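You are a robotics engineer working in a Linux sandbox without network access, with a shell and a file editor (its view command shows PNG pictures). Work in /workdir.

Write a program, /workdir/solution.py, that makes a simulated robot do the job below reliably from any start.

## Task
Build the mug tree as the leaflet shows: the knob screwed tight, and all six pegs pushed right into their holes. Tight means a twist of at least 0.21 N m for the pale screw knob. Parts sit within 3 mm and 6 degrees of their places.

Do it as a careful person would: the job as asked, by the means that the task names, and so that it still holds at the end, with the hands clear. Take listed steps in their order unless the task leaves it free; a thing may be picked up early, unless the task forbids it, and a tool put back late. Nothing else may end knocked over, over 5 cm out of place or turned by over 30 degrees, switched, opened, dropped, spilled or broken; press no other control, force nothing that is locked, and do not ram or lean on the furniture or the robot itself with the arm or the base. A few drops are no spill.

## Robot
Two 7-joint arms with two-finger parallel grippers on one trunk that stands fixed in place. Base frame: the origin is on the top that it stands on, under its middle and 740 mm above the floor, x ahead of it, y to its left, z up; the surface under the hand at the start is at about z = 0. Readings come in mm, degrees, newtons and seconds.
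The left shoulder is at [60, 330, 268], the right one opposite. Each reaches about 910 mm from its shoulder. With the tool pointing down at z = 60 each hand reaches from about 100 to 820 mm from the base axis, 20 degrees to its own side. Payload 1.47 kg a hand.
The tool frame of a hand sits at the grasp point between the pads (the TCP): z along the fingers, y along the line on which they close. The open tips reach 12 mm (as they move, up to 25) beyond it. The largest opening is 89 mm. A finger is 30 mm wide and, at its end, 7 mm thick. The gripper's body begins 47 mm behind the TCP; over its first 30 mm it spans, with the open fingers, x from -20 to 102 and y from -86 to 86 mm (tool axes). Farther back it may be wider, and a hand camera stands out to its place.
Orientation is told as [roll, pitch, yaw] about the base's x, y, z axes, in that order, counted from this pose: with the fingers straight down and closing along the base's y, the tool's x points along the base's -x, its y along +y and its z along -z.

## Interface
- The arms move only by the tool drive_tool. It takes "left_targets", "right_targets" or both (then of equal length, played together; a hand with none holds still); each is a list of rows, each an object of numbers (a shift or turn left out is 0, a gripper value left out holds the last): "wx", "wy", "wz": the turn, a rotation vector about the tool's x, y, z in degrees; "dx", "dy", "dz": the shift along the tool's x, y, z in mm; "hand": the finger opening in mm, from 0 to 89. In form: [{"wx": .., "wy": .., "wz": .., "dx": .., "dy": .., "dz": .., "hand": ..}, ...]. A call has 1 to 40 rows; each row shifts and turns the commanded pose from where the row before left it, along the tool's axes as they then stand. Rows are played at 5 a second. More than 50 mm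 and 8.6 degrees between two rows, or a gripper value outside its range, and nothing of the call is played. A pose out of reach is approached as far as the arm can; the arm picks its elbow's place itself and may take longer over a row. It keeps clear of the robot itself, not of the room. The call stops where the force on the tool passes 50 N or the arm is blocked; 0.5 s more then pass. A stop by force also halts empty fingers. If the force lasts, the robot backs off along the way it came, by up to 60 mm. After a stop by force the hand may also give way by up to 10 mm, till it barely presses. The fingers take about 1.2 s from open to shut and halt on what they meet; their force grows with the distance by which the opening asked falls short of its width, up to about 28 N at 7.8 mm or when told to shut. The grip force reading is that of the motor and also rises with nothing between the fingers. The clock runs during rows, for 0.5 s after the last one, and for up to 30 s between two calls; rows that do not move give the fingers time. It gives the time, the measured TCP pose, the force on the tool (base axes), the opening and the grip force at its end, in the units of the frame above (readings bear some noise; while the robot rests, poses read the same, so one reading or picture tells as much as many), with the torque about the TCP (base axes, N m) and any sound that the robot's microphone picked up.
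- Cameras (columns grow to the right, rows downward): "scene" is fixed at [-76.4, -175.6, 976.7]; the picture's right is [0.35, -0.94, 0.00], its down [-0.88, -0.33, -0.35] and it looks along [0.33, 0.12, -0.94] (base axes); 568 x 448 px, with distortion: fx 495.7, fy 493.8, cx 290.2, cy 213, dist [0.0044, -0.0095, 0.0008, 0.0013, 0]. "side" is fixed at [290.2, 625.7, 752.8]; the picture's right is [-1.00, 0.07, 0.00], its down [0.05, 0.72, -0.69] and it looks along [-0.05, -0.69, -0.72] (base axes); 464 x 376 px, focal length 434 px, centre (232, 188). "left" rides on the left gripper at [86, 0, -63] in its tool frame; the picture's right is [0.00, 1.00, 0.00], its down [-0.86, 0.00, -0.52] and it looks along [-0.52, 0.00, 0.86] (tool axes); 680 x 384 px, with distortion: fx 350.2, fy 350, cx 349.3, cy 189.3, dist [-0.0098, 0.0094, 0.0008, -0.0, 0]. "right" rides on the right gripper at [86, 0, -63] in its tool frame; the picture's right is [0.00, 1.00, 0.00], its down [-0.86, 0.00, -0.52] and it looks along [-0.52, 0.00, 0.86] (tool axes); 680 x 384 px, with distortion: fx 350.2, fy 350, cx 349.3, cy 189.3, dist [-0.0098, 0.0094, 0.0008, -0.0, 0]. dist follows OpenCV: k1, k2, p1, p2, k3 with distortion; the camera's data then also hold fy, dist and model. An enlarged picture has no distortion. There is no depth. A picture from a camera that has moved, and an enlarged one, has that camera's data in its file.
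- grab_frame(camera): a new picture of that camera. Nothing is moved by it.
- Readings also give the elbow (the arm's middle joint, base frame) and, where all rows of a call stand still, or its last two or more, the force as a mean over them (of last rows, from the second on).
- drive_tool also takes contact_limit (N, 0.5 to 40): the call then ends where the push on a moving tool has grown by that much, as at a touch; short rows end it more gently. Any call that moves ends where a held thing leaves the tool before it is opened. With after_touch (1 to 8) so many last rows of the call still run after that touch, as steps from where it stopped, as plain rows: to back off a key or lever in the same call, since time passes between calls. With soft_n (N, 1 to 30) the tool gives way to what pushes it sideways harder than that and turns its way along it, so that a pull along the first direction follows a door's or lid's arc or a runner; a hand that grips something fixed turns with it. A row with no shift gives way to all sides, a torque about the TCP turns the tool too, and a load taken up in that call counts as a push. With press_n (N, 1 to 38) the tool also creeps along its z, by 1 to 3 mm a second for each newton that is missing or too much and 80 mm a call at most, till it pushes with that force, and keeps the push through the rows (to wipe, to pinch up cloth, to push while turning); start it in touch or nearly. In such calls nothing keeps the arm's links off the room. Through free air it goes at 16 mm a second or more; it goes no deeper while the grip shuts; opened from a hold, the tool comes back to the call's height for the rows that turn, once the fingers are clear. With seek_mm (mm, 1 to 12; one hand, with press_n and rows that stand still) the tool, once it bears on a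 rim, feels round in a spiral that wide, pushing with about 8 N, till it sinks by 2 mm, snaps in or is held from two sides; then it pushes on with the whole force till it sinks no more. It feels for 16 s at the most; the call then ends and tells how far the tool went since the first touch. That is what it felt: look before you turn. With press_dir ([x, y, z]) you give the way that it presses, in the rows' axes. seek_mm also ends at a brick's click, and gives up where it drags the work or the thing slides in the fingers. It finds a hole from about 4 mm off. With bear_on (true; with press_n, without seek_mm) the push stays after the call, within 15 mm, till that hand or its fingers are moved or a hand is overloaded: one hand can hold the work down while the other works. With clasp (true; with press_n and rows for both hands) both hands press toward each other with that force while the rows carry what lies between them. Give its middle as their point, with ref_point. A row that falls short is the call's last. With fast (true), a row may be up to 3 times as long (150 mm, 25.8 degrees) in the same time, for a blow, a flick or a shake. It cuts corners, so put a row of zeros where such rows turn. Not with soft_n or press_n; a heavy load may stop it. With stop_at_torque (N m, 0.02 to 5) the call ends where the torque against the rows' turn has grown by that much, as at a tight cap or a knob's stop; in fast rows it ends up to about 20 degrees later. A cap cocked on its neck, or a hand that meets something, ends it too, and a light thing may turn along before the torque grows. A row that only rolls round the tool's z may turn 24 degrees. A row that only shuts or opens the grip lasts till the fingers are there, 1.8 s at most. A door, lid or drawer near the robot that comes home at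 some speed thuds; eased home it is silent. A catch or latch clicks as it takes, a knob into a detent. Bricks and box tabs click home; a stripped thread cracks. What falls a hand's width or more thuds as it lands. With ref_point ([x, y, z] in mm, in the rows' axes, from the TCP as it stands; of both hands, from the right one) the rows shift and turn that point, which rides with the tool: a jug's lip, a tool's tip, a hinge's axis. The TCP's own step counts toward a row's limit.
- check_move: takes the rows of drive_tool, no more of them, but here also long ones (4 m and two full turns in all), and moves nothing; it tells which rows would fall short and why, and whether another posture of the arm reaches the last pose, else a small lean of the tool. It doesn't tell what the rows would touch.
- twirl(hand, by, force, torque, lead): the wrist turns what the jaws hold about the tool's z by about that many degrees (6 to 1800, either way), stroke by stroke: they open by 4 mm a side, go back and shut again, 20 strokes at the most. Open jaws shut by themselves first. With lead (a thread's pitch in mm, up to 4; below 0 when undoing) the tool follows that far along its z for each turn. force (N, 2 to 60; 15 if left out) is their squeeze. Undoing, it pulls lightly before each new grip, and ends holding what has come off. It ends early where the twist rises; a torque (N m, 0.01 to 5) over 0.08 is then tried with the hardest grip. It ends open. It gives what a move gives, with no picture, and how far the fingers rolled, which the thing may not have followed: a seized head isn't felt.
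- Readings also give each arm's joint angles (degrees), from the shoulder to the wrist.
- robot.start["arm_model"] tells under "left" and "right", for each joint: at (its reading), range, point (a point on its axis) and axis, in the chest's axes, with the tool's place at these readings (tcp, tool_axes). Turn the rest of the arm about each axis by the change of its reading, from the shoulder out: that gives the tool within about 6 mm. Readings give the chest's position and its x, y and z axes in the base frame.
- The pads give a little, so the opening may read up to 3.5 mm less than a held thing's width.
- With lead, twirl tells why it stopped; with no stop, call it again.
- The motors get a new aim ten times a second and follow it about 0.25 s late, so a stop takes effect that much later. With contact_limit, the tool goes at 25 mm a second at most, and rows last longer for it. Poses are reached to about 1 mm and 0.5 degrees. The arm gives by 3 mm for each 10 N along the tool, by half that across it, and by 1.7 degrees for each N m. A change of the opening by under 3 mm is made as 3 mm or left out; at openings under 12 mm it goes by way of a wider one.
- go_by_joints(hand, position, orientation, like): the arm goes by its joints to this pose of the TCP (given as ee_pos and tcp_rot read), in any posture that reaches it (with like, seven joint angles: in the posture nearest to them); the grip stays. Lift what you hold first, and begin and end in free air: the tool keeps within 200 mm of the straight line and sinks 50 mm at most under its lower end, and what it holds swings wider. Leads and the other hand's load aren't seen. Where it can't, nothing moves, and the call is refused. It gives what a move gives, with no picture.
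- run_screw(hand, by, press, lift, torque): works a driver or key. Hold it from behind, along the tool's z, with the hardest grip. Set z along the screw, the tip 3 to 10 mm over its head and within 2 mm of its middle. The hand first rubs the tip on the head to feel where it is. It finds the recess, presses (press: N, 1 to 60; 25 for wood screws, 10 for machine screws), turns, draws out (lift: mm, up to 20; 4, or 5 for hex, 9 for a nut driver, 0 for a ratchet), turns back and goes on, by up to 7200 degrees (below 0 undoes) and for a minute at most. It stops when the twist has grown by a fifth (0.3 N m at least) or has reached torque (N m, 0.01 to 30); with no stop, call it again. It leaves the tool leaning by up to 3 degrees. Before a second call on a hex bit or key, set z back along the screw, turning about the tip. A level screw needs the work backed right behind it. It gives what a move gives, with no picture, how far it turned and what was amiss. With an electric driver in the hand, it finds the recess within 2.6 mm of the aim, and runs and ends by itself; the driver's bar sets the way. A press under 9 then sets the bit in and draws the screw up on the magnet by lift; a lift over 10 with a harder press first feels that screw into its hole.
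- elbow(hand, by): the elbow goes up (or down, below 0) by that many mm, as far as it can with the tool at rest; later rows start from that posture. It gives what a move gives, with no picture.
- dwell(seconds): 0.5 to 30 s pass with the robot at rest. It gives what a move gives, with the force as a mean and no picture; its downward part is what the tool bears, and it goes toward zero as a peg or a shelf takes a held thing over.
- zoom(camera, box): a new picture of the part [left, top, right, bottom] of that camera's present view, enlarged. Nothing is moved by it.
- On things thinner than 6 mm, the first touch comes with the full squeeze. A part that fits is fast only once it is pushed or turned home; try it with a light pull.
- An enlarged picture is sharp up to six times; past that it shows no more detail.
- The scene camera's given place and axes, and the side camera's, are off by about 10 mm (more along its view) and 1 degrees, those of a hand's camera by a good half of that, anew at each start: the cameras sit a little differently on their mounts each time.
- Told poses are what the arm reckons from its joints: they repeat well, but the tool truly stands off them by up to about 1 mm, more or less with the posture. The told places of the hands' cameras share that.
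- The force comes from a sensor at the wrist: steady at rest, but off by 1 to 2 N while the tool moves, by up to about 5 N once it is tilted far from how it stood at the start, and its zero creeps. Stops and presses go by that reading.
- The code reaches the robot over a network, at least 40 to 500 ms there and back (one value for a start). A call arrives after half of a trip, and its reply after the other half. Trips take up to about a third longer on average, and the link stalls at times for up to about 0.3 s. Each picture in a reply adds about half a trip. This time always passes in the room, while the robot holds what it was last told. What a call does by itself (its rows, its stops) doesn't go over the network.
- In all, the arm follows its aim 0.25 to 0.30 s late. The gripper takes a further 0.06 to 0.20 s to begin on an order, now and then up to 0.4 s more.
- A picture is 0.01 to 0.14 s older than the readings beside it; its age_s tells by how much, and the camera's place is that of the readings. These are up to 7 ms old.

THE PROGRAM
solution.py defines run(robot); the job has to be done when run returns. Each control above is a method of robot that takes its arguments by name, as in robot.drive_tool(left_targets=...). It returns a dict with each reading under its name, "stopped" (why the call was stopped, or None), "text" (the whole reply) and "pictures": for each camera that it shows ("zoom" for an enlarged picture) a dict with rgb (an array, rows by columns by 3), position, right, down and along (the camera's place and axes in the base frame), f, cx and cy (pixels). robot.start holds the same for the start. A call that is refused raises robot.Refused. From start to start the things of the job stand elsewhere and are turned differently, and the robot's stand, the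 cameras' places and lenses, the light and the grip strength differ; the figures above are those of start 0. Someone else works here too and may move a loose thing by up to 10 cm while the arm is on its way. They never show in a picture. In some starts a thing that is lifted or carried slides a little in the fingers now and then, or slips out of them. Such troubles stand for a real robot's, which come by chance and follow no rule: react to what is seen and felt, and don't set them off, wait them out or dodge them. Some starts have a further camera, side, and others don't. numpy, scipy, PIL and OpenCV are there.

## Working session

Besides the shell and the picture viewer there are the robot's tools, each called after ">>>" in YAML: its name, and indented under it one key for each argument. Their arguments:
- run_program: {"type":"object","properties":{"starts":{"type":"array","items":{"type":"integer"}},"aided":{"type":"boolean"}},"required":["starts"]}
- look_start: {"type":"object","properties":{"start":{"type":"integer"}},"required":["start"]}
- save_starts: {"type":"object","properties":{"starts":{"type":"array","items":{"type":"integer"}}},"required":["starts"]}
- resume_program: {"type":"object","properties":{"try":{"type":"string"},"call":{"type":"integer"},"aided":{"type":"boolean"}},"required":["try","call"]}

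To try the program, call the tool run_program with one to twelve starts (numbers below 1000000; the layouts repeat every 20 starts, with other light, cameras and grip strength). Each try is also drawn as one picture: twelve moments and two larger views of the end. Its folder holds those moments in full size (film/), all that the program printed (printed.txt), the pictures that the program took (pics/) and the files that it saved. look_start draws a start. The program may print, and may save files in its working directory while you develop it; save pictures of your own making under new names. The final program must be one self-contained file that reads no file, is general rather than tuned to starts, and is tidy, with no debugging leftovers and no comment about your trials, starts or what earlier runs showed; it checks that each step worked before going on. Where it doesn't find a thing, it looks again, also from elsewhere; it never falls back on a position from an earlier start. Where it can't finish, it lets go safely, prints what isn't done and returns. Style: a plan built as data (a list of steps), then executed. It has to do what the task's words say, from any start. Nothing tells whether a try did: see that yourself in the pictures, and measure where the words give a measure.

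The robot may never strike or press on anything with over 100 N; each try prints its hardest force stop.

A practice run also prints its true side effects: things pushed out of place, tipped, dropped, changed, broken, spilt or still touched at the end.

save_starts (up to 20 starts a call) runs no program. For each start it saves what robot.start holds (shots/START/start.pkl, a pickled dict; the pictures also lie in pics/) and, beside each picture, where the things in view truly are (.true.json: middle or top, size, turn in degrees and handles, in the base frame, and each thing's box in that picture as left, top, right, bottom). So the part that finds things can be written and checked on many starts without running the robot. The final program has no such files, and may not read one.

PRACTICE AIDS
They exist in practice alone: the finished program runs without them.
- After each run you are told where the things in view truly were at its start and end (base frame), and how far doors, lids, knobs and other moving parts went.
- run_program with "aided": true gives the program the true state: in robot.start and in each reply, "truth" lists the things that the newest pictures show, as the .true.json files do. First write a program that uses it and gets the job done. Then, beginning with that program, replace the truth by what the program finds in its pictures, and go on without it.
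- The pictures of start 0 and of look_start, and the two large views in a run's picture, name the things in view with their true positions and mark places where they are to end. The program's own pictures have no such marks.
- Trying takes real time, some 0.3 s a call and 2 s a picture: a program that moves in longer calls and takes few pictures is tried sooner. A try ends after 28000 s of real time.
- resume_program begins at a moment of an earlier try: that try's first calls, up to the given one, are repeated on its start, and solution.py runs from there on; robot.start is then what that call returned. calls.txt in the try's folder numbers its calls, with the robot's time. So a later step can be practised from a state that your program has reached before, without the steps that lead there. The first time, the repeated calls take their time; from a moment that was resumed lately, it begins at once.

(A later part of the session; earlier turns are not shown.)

```bash
cd /workdir && wc -l src/*.py && cat src/60_tree.py
```

```text
   118 src/00_head.py
   294 src/10_arm.py
   478 src/20_vision.py
   229 src/25_find.py
   148 src/30_room.py
   241 src/40_bench.py
   284 src/50_hands.py
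   429 src/60_tree.py
    42 src/70_plan.py
  2263 total


# ---------------------------------------------------------------- building

SEATS = {"lower hub": 98.0, "spacer": 148.0, "upper hub": 200.0, "collar": 250.0, "knob": 270.0}
THREAD_START, PITCH = 279.5, 1.25
TIGHT, AMPLY_TIGHT = 0.27, 0.38  # N m
PEG_DEPTH = 22.0
SCOOP = [(-7, -3), (-3, -2.8), (-1, 0), (0.5, 1.5), (6, 1), (14, 0)]  # depth and rise of a peg's end on its way in
HOLD_FORCE, FOOT_FORCE = 12.0, 20.0
TURN_STROKE, TURN_FOLLOWED = 60.0, 0.88  # the pads creep on the knob, so the tree follows only this share of a stroke
NUDGES = np.array([(0, 0), (1, 0), (-1, 0), (0, 1), (0, -1)])


def peg_frame(hub_frame, angle, depth, roll=0.0):
    """A peg whose end is this deep in a hub's hole; with no roll, its x points down."""
    mouth = hub_frame @ upright(0, angle) @ pose(hole(0.0)[0], rotation([0, 90 - HOLE_RISE, 0]))
    return mouth @ upright(-UP * depth, roll)


class Builder(Hands):
    """The steps of the leaflet. Each may be called again after trouble, and then goes on from where things are."""

    def __init__(self, robot):
        super().__init__(robot)
        self.filled = []
        self.swapped = False

    def hand_for(self, place):
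        """The arm nearer to a place, or the other one if the two have had to change roles."""
        return sorted(self.rig.arms, key=lambda arm: norm(arm.linkage.shoulder - place))[self.swapped]

    def bearing_to(self, arm):
        return bearing(arm.linkage.shoulder - self.bench.foot.place)

    # ---- parts on the rod

    def threadings(self, load, seat, yaws, sixths=0):
        """Ways to look at the rod from two sides, to slide a load down it, to screw it by sixths and to withdraw."""
        manoeuvres = []
        for yaw in yaws:
            above, *seated = (upright(self.bench.foot.place + UP * z, yaw - turn) @ inverse(load.frame)
                              for z, turn in [(ROD.height + SAG, 0)] + [(seat, 60 * k) for k in range(sixths + 1)])
            manoeuvres.append([above @ pose([0, 40, 0]), above @ pose([0, -40, 0]), above, *seated, withdrawn(seated[-1])])
        return Choices(manoeuvres, self.bench.tree)

    def thread(self, arm, seat, choices):
        """Brings the arm's load over the rod and lowers it to its seat. Returns the part as it should then sit."""
        yaw = self.sight_rod(arm, choices)
        sideways = arm.aim[:3, 1]

        def over_tip(offset):
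            return upright(self.bench.foot.place + UP * ROD.height + offset, yaw) @ inverse(arm.load.frame)

        arm.steer(over_tip(UP * 22))
        arm.steer(over_tip(UP * 11), contact_limit=8)
        for nudge in 1.5 * NUDGES @ [np.cross(sideways, UP), sideways]:
            arm.steer(over_tip(UP * 4 + nudge), contact_limit=8)
            if self.sink(arm, max(seat, ROD.height - 6), 3) < 3:
                break
            arm.move(shifted(arm.aim, UP * 8))
            self.measure_load(arm)
        else:
            arm.move(shifted(arm.aim, UP * 20))
            raise Trouble(f"the {arm.load.shape.name} misses the rod")
        part = Thing(arm.load.shape, upright(self.bench.foot.place + UP * seat, arm.carried.yaw))
        for tilt in (0, 0, 2, -4, 6, -8):
            if arm.load is None or arm.carried.place[2] < seat + 12:
                break
            if tilt:
                arm.move(turned(rotation(sideways * tilt), arm.carried.place + UP * 8) @ arm.aim)
            with contextlib.suppress(Lost, Misheld):  # what slips out now lands on its seat
                if self.sink(arm, seat, 10) >= 12:
                    self.measure_load(arm)
        return part

    def sight_rod(self, arm, choices):
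        """Takes the load to the rod and sees both of them from two sides. Returns the yaw that the load is to have."""
        bench = self.bench
        _, aside, above, *_ = choices.manoeuvres[self.go(arm, choices)]
        yaw = arm.load.moved(above).yaw
        views = [self.measure_load(arm)]
        sag = ROD.height + SAG - arm.carried.place[2]
        for goal in (arm.aim, aside):
            arm.move(shifted(goal, UP * sag))
        views.append(self.measure_load(arm))
        if arm.load.shape is HUB and bench.hubs:
            arm.load = measure_holes(views[1].in_tool_frame(), arm.load, 15) or arm.load
        bench.measure_tree(views, [bench.rod, *bench.stack[-1:]], 9)
        return yaw

    @staticmethod
    def sink(arm, height, step):
        """Lowers the load a little past this height, or till it meets something. Returns how far short it is."""
        arm.move(shifted(arm.aim, UP * (height - 4 - arm.carried.place[2])), step, contact_limit=8)
        return arm.carried.place[2] - height

    def stack(self, shape, seat):
        """Slides a part down the rod; a second hub with its holes between those of the first."""
        bench = self.bench
        second_hub = shape is HUB and bench.hubs
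        yaws = bench.hubs[0].yaw + np.array([60, 180, 300]) if second_hub else np.arange(0, 360, 20)
        arm = self.fetch(shape, self.free_arms, lambda _, load: self.threadings(load, seat, yaws))
        part = self.thread(arm, seat, self.threadings(arm.load, seat, yaws))
        arm.release(GRIPS[shape].opening)
        arm.move(withdrawn(arm.aim), 25)
        view = self.cameras[arm].look(part.middle, 130)
        found = fit([view], [part], (2, 2, 2, 0, 0, 0), None, bench.tree, 3, holes=False)
        if found.agreement < 0.4 or presence(view, part) < 0.25:
            raise Lost(f"the {shape.name} is not on its seat")
        bench.stack.append(part)
        if shape is HUB:
            part.frame = upright(part.place, (bench.measure_hub(view, part, 2, 60) or part).yaw)
        if second_hub:
            self.stagger_hubs(arm)

    def stagger_hubs(self, arm):
        """Turns the upper hub till its holes lie midway between those of the lower one."""
        bench, grip = self.bench, GRIPS[HUB]
        for _ in range(3):
            for hub in bench.hubs:
                seen = bench.measure_hub(self.cameras[arm].look(hub.middle, 85), hub, 3, 60) or hub
                hub.frame = upright(hub.place, seen.yaw)
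            lower, upper = bench.hubs
            error = wrap(upper.yaw - lower.yaw - 60, 120)
            if abs(error) < 1.2:
                return
            grasp = grip.at(upper, bearing(arm.aim[:3, 2]))
            arm.steer(backed(grasp, 15))
            arm.steer(grasp, contact_limit=5)
            arm.set_fingers(0)
            turn = turned(rotation(-UP * error), upper.place)
            lifted = shifted(arm.aim, UP * 2.5)
            swing_round = [turned(rotation(-UP * part), upper.place) @ lifted for part in np.linspace(0, error, 9)]
            arm.follow(np.array([lifted, *swing_round, turn @ lifted, turn @ shifted(arm.aim, UP * 0.5)]))
            upper.frame = turn @ upper.frame
            arm.release(grip.opening)
            arm.move(withdrawn(arm.aim), 25)

    # ---- the knob

    def start_knob(self):
        """Sets the knob on the rod's end and gives it the first turn."""
        def choices(_, load):
            return self.threadings(load, THREAD_START, np.arange(0, 360, 20), 4)

        arm = self.fetch(KNOB, self.free_arms, choices)
        free = arm.force[2]
        self.thread(arm, THREAD_START, choices(arm, arm.load))
        place, start = arm.carried.place, arm.aim
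        angles = np.arange(0, arm.roll_room(1), ROW_TURN)
        arm.follow(np.array([shifted(turned(rotation(-UP * a), place) @ start, -UP * (2 + PITCH * a / 360))
                             for a in angles]), pushing=True)
        if not self.holds_fast(arm, free):
            arm.move(shifted(arm.aim, UP * 25), 10)
            raise Trouble("the knob has not caught its thread")
        height = THREAD_START - PITCH * angles[-1] / 360
        self.bench.stack.append(Thing(KNOB, upright(self.bench.foot.place + UP * height)))
        arm.release(GRIPS[KNOB].opening)
        arm.duty = "screwing"

    @staticmethod
    def holds_fast(arm, free):
        """Pulls lightly upward, and tells whether the load resists; `free` is the upward force in free air."""
        for _ in range(6):
            arm.move(shifted(arm.aim, UP * 2), pushing=True)
            if free - arm.force[2] > 3:
                arm.move(shifted(arm.aim, -UP * 2), pushing=True)
                return True
        return False

    def arm_on(self, duty):
        return next((arm for arm in self.rig.arms if arm.duty == duty), None)

    def over_knob(self, arm):
        """Sees where the knob is, and returns the grasp of it that keeps the hand's turn."""
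        knob = self.bench.stack[-1]
        self.bench.measure_tree([self.cameras[arm].look(knob.middle, 120)], self.bench.stack[-3:], 8)
        return GRIPS[KNOB].at(knob, bearing(-arm.aim[:3, 0]))

    def reach_for_knob(self, arm, duty):
        """Brings the open fingers round the knob, with the camera on the side away from the other arm."""
        knob, yaws = self.bench.stack[-1], np.arange(0, 360, 15)
        grasps = [GRIPS[KNOB].at(knob, yaw) for yaw in yaws]
        manoeuvres = [[backed(grasp, 65), grasp, grasp @ upright(0, -TURN_STROKE), grasp] for grasp in grasps]
        costs = 0.25 * np.maximum(np.abs(wrap(yaws - self.bearing_to(self.rig.other(arm)))) - 50, 0)
        self.go(arm, Choices(manoeuvres, [self.bench.rod, *self.bench.stack[-2:]], costs), GRIPS[KNOB].opening)
        grasp = self.over_knob(arm)
        arm.steer(backed(grasp, 42))
        if arm.steer(grasp, contact_limit=5) and not arm.is_at(grasp):
            arm.move(backed(arm.aim, 65))
            raise Lost("something is in the way to the knob")
        arm.duty = duty

    def press_foot(self, arm):
        """Holds the foot down with both fingertips on its disc."""
        foot = self.bench.foot
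        presses = [pose_with([15 * np.sign(lean), 0, fingertip_reach(60)],
                             foot.place + heading(side) * 58 + UP * 19, attitude(side + 180 * (lean > 0), lean))
                   for lean in (35, 43, -56, -68) for side in range(0, 360, 15)]
        manoeuvres = [[backed(shifted(press, UP * 12), 70), shifted(press, UP * 12), press] for press in presses]
        _, above, press = manoeuvres[self.go(arm, Choices(manoeuvres, [foot]), 60)]
        arm.steer(above, contact_limit=5)
        touched = arm.steer(shifted(press, -UP * 6), 4, contact_limit=4)
        arm.duty = "pressing"
        if not touched or not arm.is_at(press, 7, 4):
            self.stand_off(arm)
            raise Lost("the foot is not under the fingers")
        arm.bear_down(FOOT_FORCE)

    def stand_off(self, arm):
        """Ends the arm's duty at the tree and takes it off."""
        if arm.duty == "pressing":
            arm.move(shifted(arm.aim, UP * 18), 10)
        elif arm.duty in ("screwing", "holding"):
            arm.set_fingers(GRIPS[KNOB].opening)
        else:
            return
        arm.duty = None
        arm.move(backed(arm.aim, 70))

    def tighten_knob(self):
        """Runs the knob down stroke by stroke while the other hand holds the foot, and twists it tight."""
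        knob, arm = self.bench.stack[-1], self.arm_on("screwing")
        if arm is None:
            arm = self.hand_for(knob.place)
            self.reach_for_knob(arm, "screwing")
        arm.steer(self.over_knob(arm))
        self.press_foot(self.rig.other(arm))
        for _ in range(12):
            arm.roll(-arm.roll_room(-1), 44)
            before, room = arm.aim[2, 3], arm.roll_room(1)
            stopped = arm.roll(room, 0, lead=PITCH, stop_at_torque=0.12)
            height = max(knob.place[2] + arm.aim[2, 3] - before, SEATS["knob"])
            knob.frame = upright(self.bench.foot.place + UP * height)
            if stopped and "torque" in stopped and self.twist(arm) >= TIGHT:
                knob.frame = upright(self.bench.foot.place + UP * SEATS["knob"])
                self.stand_off(arm)
                self.stand_off(self.rig.other(arm))
                self.swapped = False
                return
        raise Trouble("the knob does not get tight")

    @staticmethod
    def twist(arm):
        """Takes a new grip and turns by little steps till the twist is ample or the pads slip. Returns the twist."""
        arm.roll(-min(90, arm.roll_room(-1)), 44)
        zero, most = arm.twist, 0.0
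        for _ in range(9):
            arm.roll(6, 0, 2.5, pushing=True)
            most = max(most, arm.twist - zero)
            if most > AMPLY_TIGHT:
                break
        return most

    # ---- pegs

    def insertions(self, load, hub_frames, angles, costs):
        """Ways to bring a peg into any of these holes; best with the fingers over and under it."""
        load = load.facing_camera()
        end_in_sight = load.axis[2] < -0.6 and load.axis[0] < 0.25
        rolls = np.array([90, -90, 70, -70, 110, -110, 45, -45, 0] if end_in_sight else [])
        manoeuvres = [[peg_frame(frame, angle, depth, roll) @ inverse(load.frame) for depth in (-52, PEG_DEPTH, -55)]
                      for frame, angle in zip(hub_frames, angles) for roll in rolls]
        return Choices(manoeuvres, self.bench.stack[:-1], np.add.outer(costs, np.abs(np.abs(rolls) - 90) / 10).ravel())

    def present_hole(self, arm, hub, load):
        """Has the other hand turn the tree till a free hole of this hub is in the arm's reach, and hold it."""
        bench, holder = self.bench, self.rig.other(arm)
        fresh = holder.duty != "holding"
        if fresh:
            self.reach_for_knob(holder, "holding")
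            self.shift_tree(holder, bench.roomier())
        options = [(angle, turn) for angle in HOLE_BEARINGS if (hub, angle) not in self.filled
                   for turn in range(0, 300, 20) if abs(wrap(hub.yaw + angle - turn - self.bearing_to(arm))) < 80]
        angles, turns = np.array(options).T
        frames = [hub.frame @ upright(0, -turn) for turn in turns]
        choices = self.insertions(load, frames, angles, 2 * (turns > 0) + turns / 30)
        routes = Planner(arm, bench, GRIPS[PEG].width, load).routes(choices, away=bench.pegs)
        if not routes:
            raise NoWay("no hole can be reached")
        angle, turn = options[routes[0].choice * len(options) // len(choices.manoeuvres)]
        if turn or fresh:
            self.turn_tree(holder, turn)
        return angle

    def shift_tree(self, arm, shift):
        """Carries the tree this far by its knob, just clear of the table."""
        if norm(shift) > 0:
            start = arm.aim
            arm.set_fingers(0)
            arm.move(shifted(start, UP * 6), 3)
            arm.move(shifted(start, UP * 6 + shift), 6, contact_limit=8)
            arm.move(shifted(arm.aim, -UP * 6), 3, pushing=True)
            self.bench.move_tree(pose((arm.pose[:3, 3] - start[:3, 3]) * [1, 1, 0]))

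    def turn_tree(self, arm, angle):
        """Turns the tree on the table by its knob, the way that tightens it, and then holds it down."""
        bench, other = self.bench, self.rig.other(arm)
        if Obstacles([(*bench.foot.place[:2], 112, 110, 450)]).gap(other.balls()).min() < 5:
            self.park(other)
        arm.set_fingers(GRIPS[KNOB].opening)
        arm.steer(self.over_knob(arm))
        strokes = int(np.ceil(angle / TURN_FOLLOWED / TURN_STROKE))
        for _ in range(strokes):
            arm.roll(-angle / TURN_FOLLOWED / strokes, 46)
            arm.roll(angle / TURN_FOLLOWED / strokes, 0, 8)
        bench.move_tree(turned(rotation(-UP * angle), bench.foot.place))
        if strokes and bench.pegs:
            bench.measure_turn(self.cameras[arm].look())
        if abs(arm.set_fingers(0) - GRIPS[KNOB].width) > 4:
            raise Lost("the knob is not in the fingers")
        arm.bear_down(HOLD_FORCE)

    def take_peg(self, hub):
        """Gets a peg into one hand and a free hole of this hub into its reach. Returns the arm and the hole."""
        arm = self.carrier(PEG)
        if arm:
            return arm, self.present_hole(arm, hub, arm.load)
        pegs = [thing for thing in self.bench.loose if thing.shape is PEG]
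        if not pegs:
            raise Lost("no peg is to be seen")
        arm = self.hand_for(np.mean([peg.place for peg in pegs], 0))
        self.stand_off(arm)
        if arm.crooked:
            self.park(arm)
        lean = 0 if any(peg.upright for peg in pegs) else -42
        model = Thing(PEG, standing(PEG) if lean == 0 else lying(PEG, 0))
        angle = self.present_hole(arm, hub, model.moved(inverse(GRIPS[PEG].at(model, 0, lean))))
        return self.fetch(PEG, [arm], lambda _, load: self.insertions(load, [hub.frame], [angle], [0])), angle

    def sight_hole(self, arm, hub, angle, shift, turn):
        """Sees the hub past the peg in the fingers, and returns its frame. The tree is taken to go with it."""
        view = self.cameras[arm].look(apply(hub.frame, heading(angle) * 15 + UP * 25), 80)
        seen = self.bench.measure_hub(view, hub, shift, turn, [arm.carried])
        if seen is None:
            raise Lost("the hole is not to be seen")
        level = np.array([1, 1, 0])
        self.bench.move_tree(upright(seen.place * level, seen.yaw) @ inverse(upright(hub.place * level, hub.yaw)))
        return seen.frame

    @staticmethod
    def push_in(arm, mouth, roll):
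        """Scoops the peg's end into the hole that has this frame and pushes it home. Returns whether it got there."""
        def depth():
            return (mouth[:3, 3] - arm.carried.place) @ axis

        axis = mouth[:3, 2]
        path = np.array([mouth @ upright([-rise, 0, -deep], roll) @ inverse(arm.load.frame) for deep, rise in SCOOP])
        arm.steer(path[0], 10)
        free = arm.force
        arm.follow(resample(arm.aim, arm.aim @ inverse(arm.pose) @ path, 1.5), contact_limit=7, pushing=True)
        for beyond in (3.5, 6.5) if depth() > 4 else ():
            stopped = arm.move(shifted(arm.aim, -axis * (PEG_DEPTH + beyond - depth())), 3, contact_limit=13, pushing=True)
            if (stopped or (arm.force - free) @ axis > 3) and -3 < depth() - PEG_DEPTH < 5:
                return True
        arm.move(shifted(arm.aim, axis * (30 + depth())), 8)
        return False

    def fit_peg(self, level):
        """Takes a peg and pushes it right into a free hole of the lower (0) or the upper (1) hub."""
        hub = self.bench.hubs[level]
        arm, angle = self.take_peg(hub)
        arm.load = arm.load.facing_camera()
        choices = self.insertions(arm.load, [hub.frame], [angle], [0])
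        start = choices.manoeuvres[self.go(arm, choices)][0] @ arm.load.frame
        roll = bearing((inverse(peg_frame(hub.frame, angle, 0)) @ start)[:3, 0])
        for nudge in NUDGES:
            self.measure_load(arm, 100)
            lined_up = peg_frame(self.sight_hole(arm, hub, angle, 8, 60), angle, -22, roll) @ inverse(arm.load.frame)
            if not arm.is_at(lined_up, 60, 15):
                raise Misjudged("the peg and its hole are far out of line")
            arm.steer(lined_up, 10)
            self.measure_load(arm, 100)
            seen = self.sight_hole(arm, hub, angle, 2, 4)
            if self.push_in(arm, peg_frame(seen, angle, 0) @ pose([*nudge, 0]), roll):
                break
        else:
            raise Trouble("the peg does not go into its hole")
        arm.release(GRIPS[PEG].opening)
        arm.move(backed(arm.aim, 75), 20)
        peg = Thing(PEG, peg_frame(seen, angle, PEG_DEPTH))
        proud = self.bench.measure_seated_peg(self.cameras[arm].look(apply(peg.frame, UP * 50), 110), peg)
        if proud is None:
            raise Lost("the peg is not in its hole")
        self.bench.pegs.append(peg)
        self.filled.append((hub, angle))
        if proud > 3:
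            self.press_head(arm, peg, proud)

    @staticmethod
    def press_head(arm, peg, proud):
        """Presses on the head of a peg that stands proud, with the shut fingertips."""
        start = arm.aim
        home = pose_with(UP * fingertip_reach(0), apply(peg.frame, UP * PEG.height), start[:3, :3])
        arm.move(shifted(home, peg.axis * (proud + 15)))
        arm.set_fingers(0)
        arm.steer(shifted(home, -peg.axis * 6), 3, contact_limit=15)
        arm.move(shifted(home, peg.axis * 25), 10)

    # ---- trouble and the end

    def recover(self, troubles):
        """Gets ready to try a step again after these troubles."""
        trouble = troubles[-1]
        again = sum(type(other) is type(trouble) for other in troubles) > 1
        if isinstance(trouble, Misjudged):
            return
        for arm in self.rig.arms:
            self.stand_off(arm)
        if isinstance(trouble, NoWay):
            self.swapped ^= len(self.bench.stack) == 5
        if isinstance(trouble, Lost):
            self.survey()
        elif again or isinstance(trouble, Misheld):
            self.empty_hands()

    def empty_hands(self):
        for arm in self.rig.arms:
            if arm.load:
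                self.set_down(arm, self.stands(arm.carried))

    def withdraw(self):
        """Lets go of the tree, sets down what is still held, and takes both hands away."""
        for arm in self.rig.arms:
            self.stand_off(arm)
        self.empty_hands()
        for arm in self.rig.arms:
            self.park(arm)
```

```bash
cd /workdir && cat src/00_head.py src/25_find.py
```

```text
"""Builds the mug tree: hub, spacer, hub, collar and knob on the rod, then six pegs.

Lengths are in mm, angles in degrees, poses are 4 x 4 matrices in the base frame.
"""
import contextlib
import copy
import itertools
from dataclasses import dataclass, field
from functools import cached_property

import cv2
import numpy as np
from scipy.spatial.transform import Rotation


class Trouble(Exception):
    """A step did not go as planned."""


class Lost(Trouble):
    """Something is not where it was thought to be."""


class Misjudged(Trouble):
    """Seen from near, a thing is turned otherwise than was planned for."""


class Misheld(Trouble):
    """A part has shifted in the fingers past telling how."""


class NoWay(Trouble):
    """An arm cannot get to where it is needed."""


# ---------------------------------------------------------------- geometry

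UP = np.array([0.0, 0.0, 1.0])
FINGERS_DOWN = np.diag([-1.0, 1.0, -1.0])


def norm(v):
    return np.linalg.norm(v, axis=-1)


def unit(v):
    v = np.asarray(v, float)
    return v / (norm(v)[..., None] + 1e-12)


def wrap(angle, period=360.0):
    return (angle + period / 2) % period - period / 2


def bearing(v):
    return np.degrees(np.arctan2(v[..., 1], v[..., 0]))


def heading(angle, rise=0.0):
    """The unit vector with this bearing and this rise over the horizontal."""
    a, r = np.radians(angle), np.radians(rise)
    return np.stack([np.cos(a) * np.cos(r), np.sin(a) * np.cos(r), np.sin(r) + 0 * a], -1)


def angle_between(a, b):
    return np.degrees(np.arccos(np.clip(np.sum(unit(a) * unit(b), -1), -1, 1)))


def rotation(vector):
    """Matrices of rotation vectors."""
    vector = np.asarray(vector, float)
    matrices = Rotation.from_rotvec(vector.reshape(-1, 3), degrees=True).as_matrix()
    return matrices.reshape(vector.shape[:-1] + (3, 3))


def rotation_vector(R):
    return Rotation.from_matrix(R.reshape(-1, 3, 3)).as_rotvec(degrees=True).reshape(R.shape[:-2] + (3,))


def attitude(yaw, lean=0.0):
    """Fingers down, leaning with the camera's side low (lean > 0), then turned by yaw."""
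    return rotation(UP * yaw) @ rotation([0.0, -lean, 0.0]) @ FINGERS_DOWN


def pose(position, R=np.eye(3)):
    T = np.eye(4)
    T[:3, :3], T[:3, 3] = R, position
    return T


def pose_with(point, at, R):
    """The pose of orientation R that has the tool's `point` at `at`."""
    return pose(np.asarray(at, float) - R @ np.asarray(point, float), R)


def apply(T, points):
    return np.asarray(points, float) @ T[:3, :3].T + T[:3, 3]


def shifted(T, shift):
    return pose(T[:3, 3] + shift, T[:3, :3])


def backed(T, distance):
    return shifted(T, -distance * T[:3, 2])


def turned(R, centre):
    """The motion that rotates by R about a point."""
    return pose(centre - R @ centre, R)


def upright(position, yaw=0.0):
    return pose(position, rotation(UP * yaw))


def inverse(T):
    return np.linalg.inv(T)


# ---------------------------------------------------------------- finding things

WORK_AREA = ((-90.0, -620.0), (720.0, 600.0))
BLOCK_TOP, SOCKET_FLOOR, SOCKET_PITCH = 28.0, 8.0, 48.0
LEAFLET_WIDTH, LEAFLET_HEIGHT, LEAFLET_RUN, LEAFLET_DEPTH = 420.0, 265.0, 134.0, 193.0
LEAFLET_FACE = np.array([(run, side * LEAFLET_WIDTH / 2, z) for side in (-1, 1)
                         for run, z in ((0, 0), (LEAFLET_RUN, LEAFLET_HEIGHT))])


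def grid(low, high, step):
    return np.array(list(itertools.product(*[np.arange(a, b + 1e-6, step) for a, b in zip(low, high)], [0.0])))


def table_tones(views):
    """The usual tones of the table in front of the robot, if these views of one camera show enough of it."""
    places = grid((120, -340), (460, 400), 10)
    tones = np.concatenate([view.sample(view.tones, view.project(places))[view.shows(places)] for view in views])
    return np.median(tones, 0) if len(tones) > 100 else None


def likeness(view, shape, R, places, floor=0.0):
    """How well a picture shows the shape, turned by R, at each place (0 to 1), and how much of it is in sight.

    What is less than `floor` up the shape's axis is taken as hidden.
    """
    profile = shape.profile[shape.profile[:, 1] >= floor]
    middle = places + R @ shape.middle
    sight = unit(middle - view.eye)
    side = unit(np.cross(sight, R[:, 2]))
    ways = heading(np.arange(0, 360, 22.5))
    ways = ways[:, :1] * side[:, None] + ways[:, 1:2] * np.cross(sight, side)[:, None]
    local = ways @ R
    r, z = np.moveaxis(profile[np.argmax(np.stack([norm(local[..., :2]), local[..., 2]], -1) @ profile.T, -1)], -1, 0)
    rim = (r[..., None] * unit(local * [1, 1, 0]) + z[..., None] * UP) @ R.T + places[:, None]
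    heights = np.tile(np.linspace(profile[0, 1], shape.height, 6)[1:-1], 2)
    flanks = side[:, None] * np.repeat([1, -1], 4)[:, None]
    spine = places[:, None] + heights[:, None] * R[:, 2]
    rim = np.concatenate([rim, spine + flanks * np.interp(heights, *profile.T[::-1])[:, None]], 1)
    core = np.concatenate([0.5 * (rim[:, :16] + middle[:, None]), spine], 1)
    step = np.concatenate([ways, flanks], 1) * max(3.0, shape.radius / 14)
    inner, outer, core = view.project(rim - step), view.project(rim + step), view.project(core)
    weight = np.ones(rim.shape[:2])
    weight[:, 16:] = np.clip(shape.height * norm(np.cross(sight, R[:, 2])) / shape.radius / 2 - 0.7, 0, 2)[:, None]
    shown = view.sample(view.clear, inner) * view.sample(view.clear, outer) * weight
    own = view.colours[shape.colour]
    score = view.sample(own, inner) * (0.4 + 0.6 * view.sample(own, core)) * (1 - view.sample(own, outer))
    return (score * shown).sum(1) / (shown.sum(1) + 1e-6), shown.sum(1) / weight.sum(1)


def standing(shape):
    """The frame of the shape as it stands over the origin; pegs stand in the sockets of their block."""
    return pose(UP * SOCKET_FLOOR * (shape is PEG))


def lying(shape, yaw):
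    """The frame of the shape as it lies with its middle over the origin and its x up."""
    R = np.c_[UP, heading(yaw - 90), heading(yaw)]
    return pose_with(shape.middle, UP * (7.8 if shape is PEG else shape.radius), R)


def restings(thing):
    """The thing in all the ways in which it might rest at its place."""
    shape = thing.shape
    frames = [standing(shape)] + [lying(shape, yaw) for yaw in range(0, 360, 15)]
    frames += [turned(rotation([180, 0, 0]), shape.middle)] if shape is HUB else []
    return [Thing(shape, shifted(frame, thing.middle * [1, 1, 0])) for frame in frames]


def evidence(views, shape, frame, places):
    """How well all the pictures agree that the shape rests like this at each place."""
    floor = BLOCK_TOP - SOCKET_FLOOR if shape is PEG and frame[2, 2] > 0.9 else 0.0
    scores, shown = np.array([likeness(view, shape, frame[:3, :3], places + frame[:3, 3], floor)
                              for view in views]).transpose(1, 0, 2)
    weights = np.clip(2 * shown - 0.6, 0, 1)
    return (scores * weights).sum(0) / (weights.sum(0) + 0.25)


def conviction(view, thing, agreement):
    """How sure a view makes it that the thing is there: by how its edges agree and by its colour. Sure is over 1."""
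    shown = view.silhouette(thing.shape, thing.frame) * view.clear
    return agreement + min(np.sum(shown * view.colours[thing.shape.colour]) / (shown.sum() + 50), 0.5)


def on_table(views, places, radius):
    """The share of bare wood in a ring round each place."""
    ring = places[:, None] + heading(np.arange(0, 360, 45.0)) * radius
    shown = np.array([view.shows(ring) for view in views])
    wood = np.array([view.sample(view.colours["table"], view.project(ring)) for view in views])
    return (wood * shown).sum((0, 2)) / (shown.sum((0, 2)) + 1e-6)


def candidates(views, shape, frames, places, most):
    """The places and ways of resting at which the shape shows best, as pairs of score and thing."""
    middles = places + apply(frames[0], shape.middle)
    hits = sum(view.sample(view.colours[shape.colour] * view.clear, view.project(middles)) for view in views)
    places = places[hits > 0.4 * np.maximum(sum(view.shows(middles) for view in views), 1)]
    if not len(places):
        return []
    scores = np.array([evidence(views, shape, frame, places) for frame in frames])
    best, found = scores.max(0) * np.minimum(2.5 * on_table(views, places, shape.radius + 25), 1), []
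    while len(found) < most and best.max() > 0.2:
        k = np.argmax(best)
        found.append((best[k], Thing(shape, shifted(frames[np.argmax(scores[:, k])], places[k]))))
        best[norm(places - places[k]) < max(1.5 * shape.radius, 22)] = 0
    return found


def settle(views, thing, reach=4.0, hiding=()):
    """The thing where its edges show it to rest, and how well they agree."""
    spread = (reach, reach, 0, 0, 0, 0) if thing.upright else (reach, reach, 0, 0, 0, 8)
    found = fit(views, [thing], spread, hiding=[*hiding, *socket(thing)], reach=reach, holes=False)
    return thing.moved(found.motion), found.agreement


def socket(thing):
    """The wood that hides the lower end of a peg that stands in its block."""
    stands = thing.shape is PEG and thing.upright
    return [Thing(Turned("block", "pale", [(12, 0), (12, BLOCK_TOP - SOCKET_FLOOR)]), thing.frame)] if stands else []


def find_parts(views, wanted, places, may_lie):
    """As many of each shape as are wanted and can be seen, each blot of colour taken for one thing only."""
    rated = []
    for shape, count in wanted.items():
        ways = [[standing(shape)]]
        if shape in may_lie:
            ways.append([lying(shape, yaw) for yaw in range(0, 360, 10 if shape is PEG else 20)])
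        for frames in ways:
            for score, thing in candidates(views, shape, frames, places, count + 3):
                thing, agreement = settle(views, thing)
                rated.append((0.6 * score + 0.4 * agreement, thing))
    in_block = [thing for _, thing in rated if socket(thing)]
    for k, (score, thing) in enumerate(rated):
        if thing in in_block:
            neighbours = sum(abs(norm(thing.place - other.place) - SOCKET_PITCH) < 4 for other in in_block)
            rated[k] = score + 0.1 * min(neighbours, 2), thing
    found = []
    for score, thing in sorted(rated, key=lambda pair: -pair[0]):
        alone = all(norm((thing.middle - other.middle)[:2]) > thing.shape.radius + other.shape.radius for other in found)
        if score > 0.42 and alone and sum(other.shape is thing.shape for other in found) < wanted[thing.shape]:
            found.append(thing)
    return found


def find_foot(views):
    rated = []
    for score, disc in candidates(views, DISC, [np.eye(4)], grid(*WORK_AREA, 7), 3):
        foot, agreement = settle(views, Thing(FOOT, disc.frame), 7.0)
        rated.append((score + agreement, foot))
    score, foot = max(rated, key=lambda pair: pair[0], default=(0, None))
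    return foot if score > 0.7 else None


def find_mallet(views, places):
    rated = candidates(views, MALLET_HEAD, [np.eye(4)], places, 1)
    return [Thing(MALLET, head.frame) for score, head in rated if score > 0.35]


def find_leaflet(views):
    """The frame of the leaflet's stand: at the middle of its front edge, x pointing away from the reader."""
    slope = unit([LEAFLET_RUN, 0, LEAFLET_HEIGHT])
    half = np.array([LEAFLET_WIDTH, np.hypot(LEAFLET_RUN, LEAFLET_HEIGHT)]) / 2
    border = np.array([point for s in np.linspace(-0.85, 0.85, 5) for end in (-1, 1) for point in ((s, end), (end, s))])
    papers = [cv2.morphologyEx(view.colours["paper"], cv2.MORPH_CLOSE, np.ones((9, 9))) for view in views]
    trials = [(yaw, grid((300, -200), (850, 750), 25)) for yaw in range(-75, 76, 7)]
    for margin in (25.0, 9.0):
        rated = []
        for yaw, places in trials:
            flat = [border * half + np.where(np.abs(border) == 1, border, 0) * way * margin for way in (-1, 1)]
            inner, outer = ((points[:, :1] * [0, 1, 0] + (points[:, 1:] + half[1]) * slope) @ rotation(UP * yaw).T
                            + places[:, None] for points in flat)
            votes = 0
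            for view, paper in zip(views, papers):
                a, b = view.project(inner), view.project(outer)
                votes += (view.sample(view.clear, a) * view.sample(view.clear, b)
                          * (view.sample(paper, a) * (1 - view.sample(paper, b)) - 0.3)).sum(1)
            rated.append((votes.max(), yaw, places[np.argmax(votes)]))
        votes, yaw, place = max(rated, key=lambda item: item[0])
        trials = [(yaw + turn, grid(place[:2] - 35, place[:2] + 35, 5)) for turn in range(-10, 11, 2)]
    return pose(place, rotation(UP * yaw)) if votes > 4 else None


def find_wall(views):
    """The brick wall behind the table, as the level unit vector toward it and its distance; or None."""
    points, votes = [], []
    for view in views:
        pixels = grid((4, 4), view.size - 5, 5)[:, :2]
        floor = view.on_plane(pixels)
        vote = np.minimum(view.sample(cv2.blur(view.colours["red"], (17, 17)), pixels), 0.7) - 0.35
        points.append(floor)
        votes.append(vote * view.sample(view.clear, pixels) * (norm(floor - view.eye) < 3000))
    points, votes = np.concatenate(points), np.concatenate(votes)
    rated = []
    for way in heading(np.arange(-90, 91, 2.0)):
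        beyond = np.cumsum(np.histogram(np.minimum(points @ way, 1499), 240, (300, 1500), weights=votes)[0][::-1])[::-1]
        rated.append((beyond.max(), way, 300 + 5.0 * np.argmax(beyond)))
    votes, way, distance = max(rated, key=lambda item: item[0])
    return (way, distance) if votes > 12 else None


def hole_yaw(views, hub, doubt=60.0):
    """The hub turned so that its holes lie on the dark spots that the pictures show, and how dark those are."""
    turns = np.arange(-60, 60, 1.5)
    angles = (turns[:, None] + HOLE_BEARINGS).ravel()
    around = heading(np.arange(0, 360, 45.0))
    inner, outer = (apply(hub.frame, [hole_rim(angle, around * scale) for angle in angles]) for scale in (0.5, 1.6))
    votes = 0
    for view in views:
        bright = np.ascontiguousarray(view.tones[..., 2])
        a, b = view.project(inner), view.project(outer)
        facing = np.sum(unit(view.eye - inner.mean(1)) * (heading(angles) @ hub.frame[:3, :3].T), 1)
        darker = np.clip(view.sample(bright, b) - view.sample(bright, a), -0.5, 0.7) * view.sample(view.clear, b)
        votes += ((np.median(darker, 1) + darker.mean(1)) / 2 * np.clip(5 * facing - 0.5, 0, 1)).reshape(-1, 3).sum(1)
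    smooth = sum(np.roll(votes, k) for k in range(-3, 4))
    best = np.argmax(np.where(np.abs(turns) <= doubt, smooth, -np.inf))
    return Thing(HUB, hub.frame @ upright(0, turns[best])), votes[best]


def measure_holes(view, hub, doubt=60.0, hiding=()):
    """The hub, whose place is known, turned exactly as the rims of its holes show; None if no hole shows."""
    hub, darkness = hole_yaw([view], hub, doubt)
    if darkness < 0.18:
        return None
    trials = [Thing(HUB, hub.frame @ upright(0, turn)) for turn in (-4, 0, 4)]
    fits = [(fit([view], [trial], (0.5, 0.5, 0.5, 0, 0, 2), trial.frame, hiding, 1.5), trial) for trial in trials]
    found, trial = max(fits, key=lambda pair: pair[0].agreement)
    return trial.moved(found.motion)
```

```bash
cd /workdir && cat src/40_bench.py src/70_plan.py
```

```text
# ---------------------------------------------------------------- what stands where

KIT = {HUB: 2, SPACER: 1, COLLAR: 1, KNOB: 1, PEG: 6}
UNSEEN_TABLE = (280.0, 0.0, 520.0, 0.0, 285.0)
TREE_OUTLINE, SHOULDER_RADIUS = [(70, 15), (94, 190), (94, 290)], 128.0  # radius and height of foot and peg heads
SWEEP = [(112, 345, 408), (72, 310, 450)]  # the room that a hand needs to turn the knob: radius, bottom, top


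class Camera:
    """A hand's camera, with its true place on the hand and the tones in which it shows the table."""

    def __init__(self, arm):
        self.arm, self.rig = arm, arm.rig
        self.mount, self.table = pose(CAMERA_PLACE, CAMERA_AXES), None

    def look(self, point=None, size=None):
        """A new view; with a size, an enlarged one that shows so many mm round the point from top to bottom."""
        arm = self.arm
        frame, in_way = arm.pose @ self.mount, self.rig.other(arm).balls()
        if size is None:
            picture = self.rig.call("grab_frame", camera=arm.side)["pictures"][arm.side]
        else:
            lens = self.rig.robot.start["pictures"][arm.side]
            whole, local = np.array(lens["rgb"].shape[1::-1]), apply(inverse(frame), point)
            half = whole / 2 * np.clip(size * lens["f"] / local[2] / whole[1], 1 / 6, 0.99)
            middle = np.clip(local[:2] / local[2] * lens["f"] + [lens["cx"], lens["cy"]], half, whole - half)
            box = np.r_[middle - half, middle + half].round().astype(int).tolist()
            picture = self.rig.call("zoom", camera=arm.side, box=box)["pictures"]["zoom"]
            in_way = in_way[norm(in_way[:, :3] - frame[:3, 3]) < norm(local)]
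        return View(picture, frame, self.table, arm.pose, arm.opening, in_way)

    def calibrate(self, views):
        """Works out the camera's place and the table's tones from its first views, and puts those views right."""
        mount, agreement = camera_mount(views)
        if agreement < 0.4:
            raise Trouble(f"the {self.arm.side} camera does not show its fingers clearly")
        self.mount = mount
        for view in views:
            view.frame = view.tool @ mount
        self.table = table_tones(views)
        for view in views:
            view.table = self.table


class Bench:
    """What is known about the things on the table."""

    def __init__(self, rig):
        self.rig = rig
        self.leaflet = self.wall = self.foot = self.rod = None
        self.stack, self.pegs, self.loose, self.bystanders = [], [], [], []
        self.sockets, self.misses = [], []
        self.overviews = self.start_views()
        self.place_scenery(self.overviews)

    @property
    def tree(self):
        return [self.foot, self.rod, *self.stack, *self.pegs] if self.foot else []

    @property
    def hubs(self):
        return [part for part in self.stack if part.shape is HUB]

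    def move_tree(self, motion):
        for part in self.tree:
            part.frame = motion @ part.frame

    def obstacles(self, arm=None, without=()):
        """All that is in the way of this arm; without an arm, the robot's arms are left out."""
        found = Obstacles(TRUNK + [(x, y, 35, 0, BLOCK_TOP) for x, y, _ in self.sockets], [], self.leaflet, self.wall)
        if self.foot is None:
            found.cylinders.append(UNSEEN_TABLE)
        for thing in [*self.tree, *self.loose, *self.bystanders]:
            if thing not in without:
                found.cylinders += thing.cylinders() if thing.upright else []
                found.balls += [] if thing.upright else list(thing.balls())
        if arm:
            other = self.rig.other(arm)
            found.balls += [*other.balls(), (*other.linkage.shoulder, 120)]
            if other.duty == "screwing":
                found.cylinders += [(*self.foot.place[:2], *tier) for tier in SWEEP]
        return found

    def start_views(self):
        """The pictures of the start that show enough of the table to tell its tones."""
        views = []
        for name, picture in self.rig.robot.start["pictures"].items():
            own = [(arm.pose, arm.opening) for arm in self.rig.arms if arm.side == name] or [(None, None)]
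            arms = np.concatenate([arm.balls() for arm in self.rig.arms if arm.side != name])
            view = View(picture, told_frame(picture), None, *own[0], arms)
            view.table = table_tones([view])
            if view.table is not None:
                views.append(view)
        return views

    def place_scenery(self, views):
        """Finds the leaflet and the wall."""
        leaflet = find_leaflet(views)
        self.leaflet = self.leaflet if leaflet is None else leaflet
        self.blank_out(views)
        self.wall = find_wall(views) or self.wall

    def blank_out(self, views):
        """Leaves the leaflet's pictures of the parts, and the parts that are already in place, out of these views."""
        hulls = [apply(part.frame, part.shape.rings().reshape(-1, 3)) for part in self.stack + self.pegs]
        hulls += [] if self.leaflet is None else [apply(self.leaflet, LEAFLET_FACE)]
        for view, hull in itertools.product(views, hulls):
            view.paint(view.clear, hull, 0.0)

    def wanted(self):
        """How many of each shape should be loose on the table."""
        used = [*self.stack, *self.pegs, *[arm.load for arm in self.rig.arms if arm.load]]
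        return {shape: count - sum(part.shape is shape for part in used) for shape, count in KIT.items()}

    def missing(self):
        return [shape for shape, count in self.wanted().items() if sum(t.shape is shape for t in self.loose) < count]

    def places(self, step):
        """Where a loose thing might rest: not in anything solid, nor where two close looks have shown nothing."""
        places = grid(*WORK_AREA, step)
        solid = Obstacles(TRUNK + [(*arm.linkage.shoulder[:2], 55, 0, 99) for arm in self.rig.arms], wall=self.wall)
        solid.cylinders += [(*a[:2], 12, 0, 99) for a, b in itertools.combinations(self.misses, 2) if norm(a - b) < 12]
        solid.cylinders += [tier for thing in [self.foot, *self.bystanders] for tier in thing.cylinders()]
        return places[solid.gap(np.c_[places + UP * 10, np.zeros(len(places))]) > 4]

    def take_stock(self, views, may_lie):
        """Finds everything anew in views from above. What none of them shows is taken to be where it was."""
        if self.foot is None:
            self.place_scenery(self.overviews + views)
        self.place_foot(views)
        self.blank_out(views)
        self.bystanders = find_mallet(views, self.places(8)) or self.bystanders
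        unseen = [thing for thing in self.loose if not any(view.shows(thing.middle) for view in views)]
        wanted = {shape: count - sum(t.shape is shape for t in unseen) for shape, count in self.wanted().items()}
        self.loose = unseen + find_parts(views, {s: n for s, n in wanted.items() if n > 0}, self.places(4), may_lie)
        for thing in self.loose:
            if thing.shape is HUB and thing.upright:
                thing.frame = hole_yaw(views, thing)[0].frame
        standing_pegs = [thing.place for thing in self.loose if socket(thing)]
        self.sockets = standing_pegs + [old for old in self.sockets if all(norm(old - new) > 8 for new in standing_pegs)]

    def place_foot(self, views):
        foot = find_foot(views)
        if foot and self.foot:
            self.move_tree(pose(foot.place - self.foot.place))
        elif foot:
            self.foot, self.rod = foot, Thing(ROD, foot.frame)
        elif self.foot is None:
            raise Lost("the foot is not to be seen")

    def around(self, thing):
        return [other for other in [*self.loose, *self.tree] if other is not thing and norm(other.place - thing.place) < 200]

    def confirm(self, view, thing, reach):
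        """Measures a loose thing in a close view. Returns the motion from where it was thought to be."""
        found, agreement = settle([view], thing, reach, self.around(thing))
        if conviction(view, found, agreement) < 1:
            self.misses.append(thing.middle)
            raise Lost(f"the {thing.shape.name} is not where it was")
        motion, thing.frame = found.frame @ inverse(thing.frame), found.frame
        return motion

    def inspect(self, view, thing):
        """As confirm, for the first close view, which also tells how the thing rests and where a hub's holes are."""
        def rated(trial):
            trial, agreement = settle([view], trial, 9, self.around(thing))
            holes = hole_yaw([view], trial)[1] if trial.shape is HUB and agreement > 0.5 else 0
            return agreement + holes, agreement, trial

        rating, agreement, rival = max(map(rated, restings(thing)), key=lambda item: item[0])
        likelier = rating > rated(thing)[0] + 0.07 and conviction(view, rival, agreement) > 1.1
        if likelier and angle_between(rival.axis, thing.axis) > 10:
            thing.frame = rival.frame
            raise Misjudged(f"the {thing.shape.name} rests otherwise than it seemed")
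        motion = self.confirm(view, thing, 9)
        if thing.shape is HUB and thing.axis[2] > 0.9:
            seen, darkness = hole_yaw([view], thing)
            if darkness > 0.3:
                error, thing.frame = wrap(seen.yaw - thing.yaw, 120), seen.frame
                if abs(error) > 12 and self.hubs:
                    raise Misjudged("the hub's holes lie otherwise than it seemed")
        return motion

    def measure_tree(self, views, parts, reach, hiding=()):
        """Moves the tree to where these views show these parts of it."""
        others = [part for part in self.tree if part not in parts]
        found = fit(views, parts, (reach, reach, 1, 0, 0, 0), None, [*others, *hiding], reach, holes=False)
        if found.agreement < 0.4 or found.count < 20:
            raise Lost("the tree is not where it was")
        self.move_tree(pose(found.motion[:3, 3] * [1, 1, 0]))

    def measure_turn(self, view):
        """Turns the tree to where a view from above shows its pegs, if it does. It may have lagged far behind."""
        def rating(turn):
            motion = turned(rotation(UP * turn), self.foot.place)
            edges = visible_edges(view, [peg.moved(motion) for peg in self.pegs], self.stack)
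            return np.sum(view.find_edges(edges, 1.5)[1] - 0.6) - 0.2 * abs(turn) if len(edges.points) > 30 else 0.0

        best, turn = max((rating(turn), turn) for turn in range(-24, 85, 3))
        if best > 4:
            self.move_tree(turned(rotation(UP * turn), self.foot.place))

    def roomier(self):
        """The least shift, within the 5 cm that a thing may be out of place, that lets the whole tree turn freely."""
        obstacles = self.obstacles(without=self.tree)
        obstacles.cylinders += [(*arm.linkage.shoulder[:2], SHOULDER_RADIUS, 200, 340) for arm in self.rig.arms]
        around = heading(np.arange(0, 360, 10.0))
        outline = np.concatenate([self.foot.place + around * radius + UP * z for radius, z in TREE_OUTLINE])
        shifts = np.concatenate([around[::2] * distance for distance in (0, 20, 32, 44)])
        room = obstacles.gap(np.pad(shifts[:, None] + outline, ((0, 0), (0, 0), (0, 1)))).min(1)
        return shifts[np.argmax(np.minimum(room, 15) - 0.3 * norm(shifts))]

    def measure_hub(self, view, hub, shift, turn, hiding=()):
        """A hub on the rod as a view from its side shows it; it may be off by about this shift and this turn.

        Returns None if none of its holes shows.
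        """
        others = [*[part for part in self.tree if part not in (hub, self.rod)], *hiding]
        found = fit([view], [hub], (shift, shift, 2, 0, 0, 0), None, others, shift, holes=False)
        if found.agreement < 0.4:
            raise Lost("a hub is not where it should be")
        return measure_holes(view, hub.moved(found.motion), turn, others)

    def measure_seated_peg(self, view, peg):
        """How far a peg stands out of the place that it should have in its hole; None if it is not there."""
        found = fit([view], [peg], (1, 1, 5, 2, 2, 0), peg.frame, self.tree, 9, holes=False)
        seen = peg.moved(found.motion)
        return (seen.place - peg.place) @ peg.axis if conviction(view, seen, found.agreement) > 0.9 else None

    def free_spots(self, near, count=5):
        """Places of bare table in both arms' reach that have room round them, the nearest first."""
        places = grid((170, -220), (470, 260), 20)
        room = self.obstacles().gap(np.c_[places + UP * 30, np.zeros(len(places))])
        costs = norm(places - near) / 3 + np.abs(places[:, 1]) / 3 + 3 * np.maximum(110 - room, 0)
        spots = []
        for k in np.argsort(costs):
            if room[k] > 48 and len(spots) < count and all(norm(places[k] - spot) > 70 for spot in spots):
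                spots.append(places[k])
        return spots


# ---------------------------------------------------------------- the plan

TRIES = 12
PLAN = [
    ("find the parts", Builder.survey, [(KNOB,)]),
    ("lower hub onto the rod", Builder.stack, [HUB, SEATS["lower hub"]]),
    ("long spacer onto the rod", Builder.stack, [SPACER, SEATS["spacer"]]),
    ("upper hub onto the rod, its holes between the lower ones", Builder.stack, [HUB, SEATS["upper hub"]]),
    ("short collar onto the rod", Builder.stack, [COLLAR, SEATS["collar"]]),
    ("knob onto its thread", Builder.start_knob, []),
    ("knob tight", Builder.tighten_knob, []),
    *[(f"lower peg {number}", Builder.fit_peg, [0]) for number in (1, 2, 3)],
    *[(f"upper peg {number}", Builder.fit_peg, [1]) for number in (1, 2, 3)],
    ("hands clear", Builder.withdraw, []),
]


def carry_out(builder, name, action, arguments):
    """Does one step, trying again after trouble. Returns whether it is done."""
    troubles = []
    while len(troubles) < TRIES:
        try:
            if troubles:
                builder.recover(troubles)
            action(builder, *arguments)
            return True
        except Trouble as trouble:
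            troubles.append(trouble)
            print(f"{name}: {trouble}")
    return False


def run(robot):
    builder = Builder(robot)
    for number, step in enumerate(PLAN):
        if not carry_out(builder, *step):
            carry_out(builder, *PLAN[-1])
            print("Not done:", "; ".join(name for name, _, _ in PLAN[number:-1]) or step[0])
            return
    print("The mug tree is built.")
```

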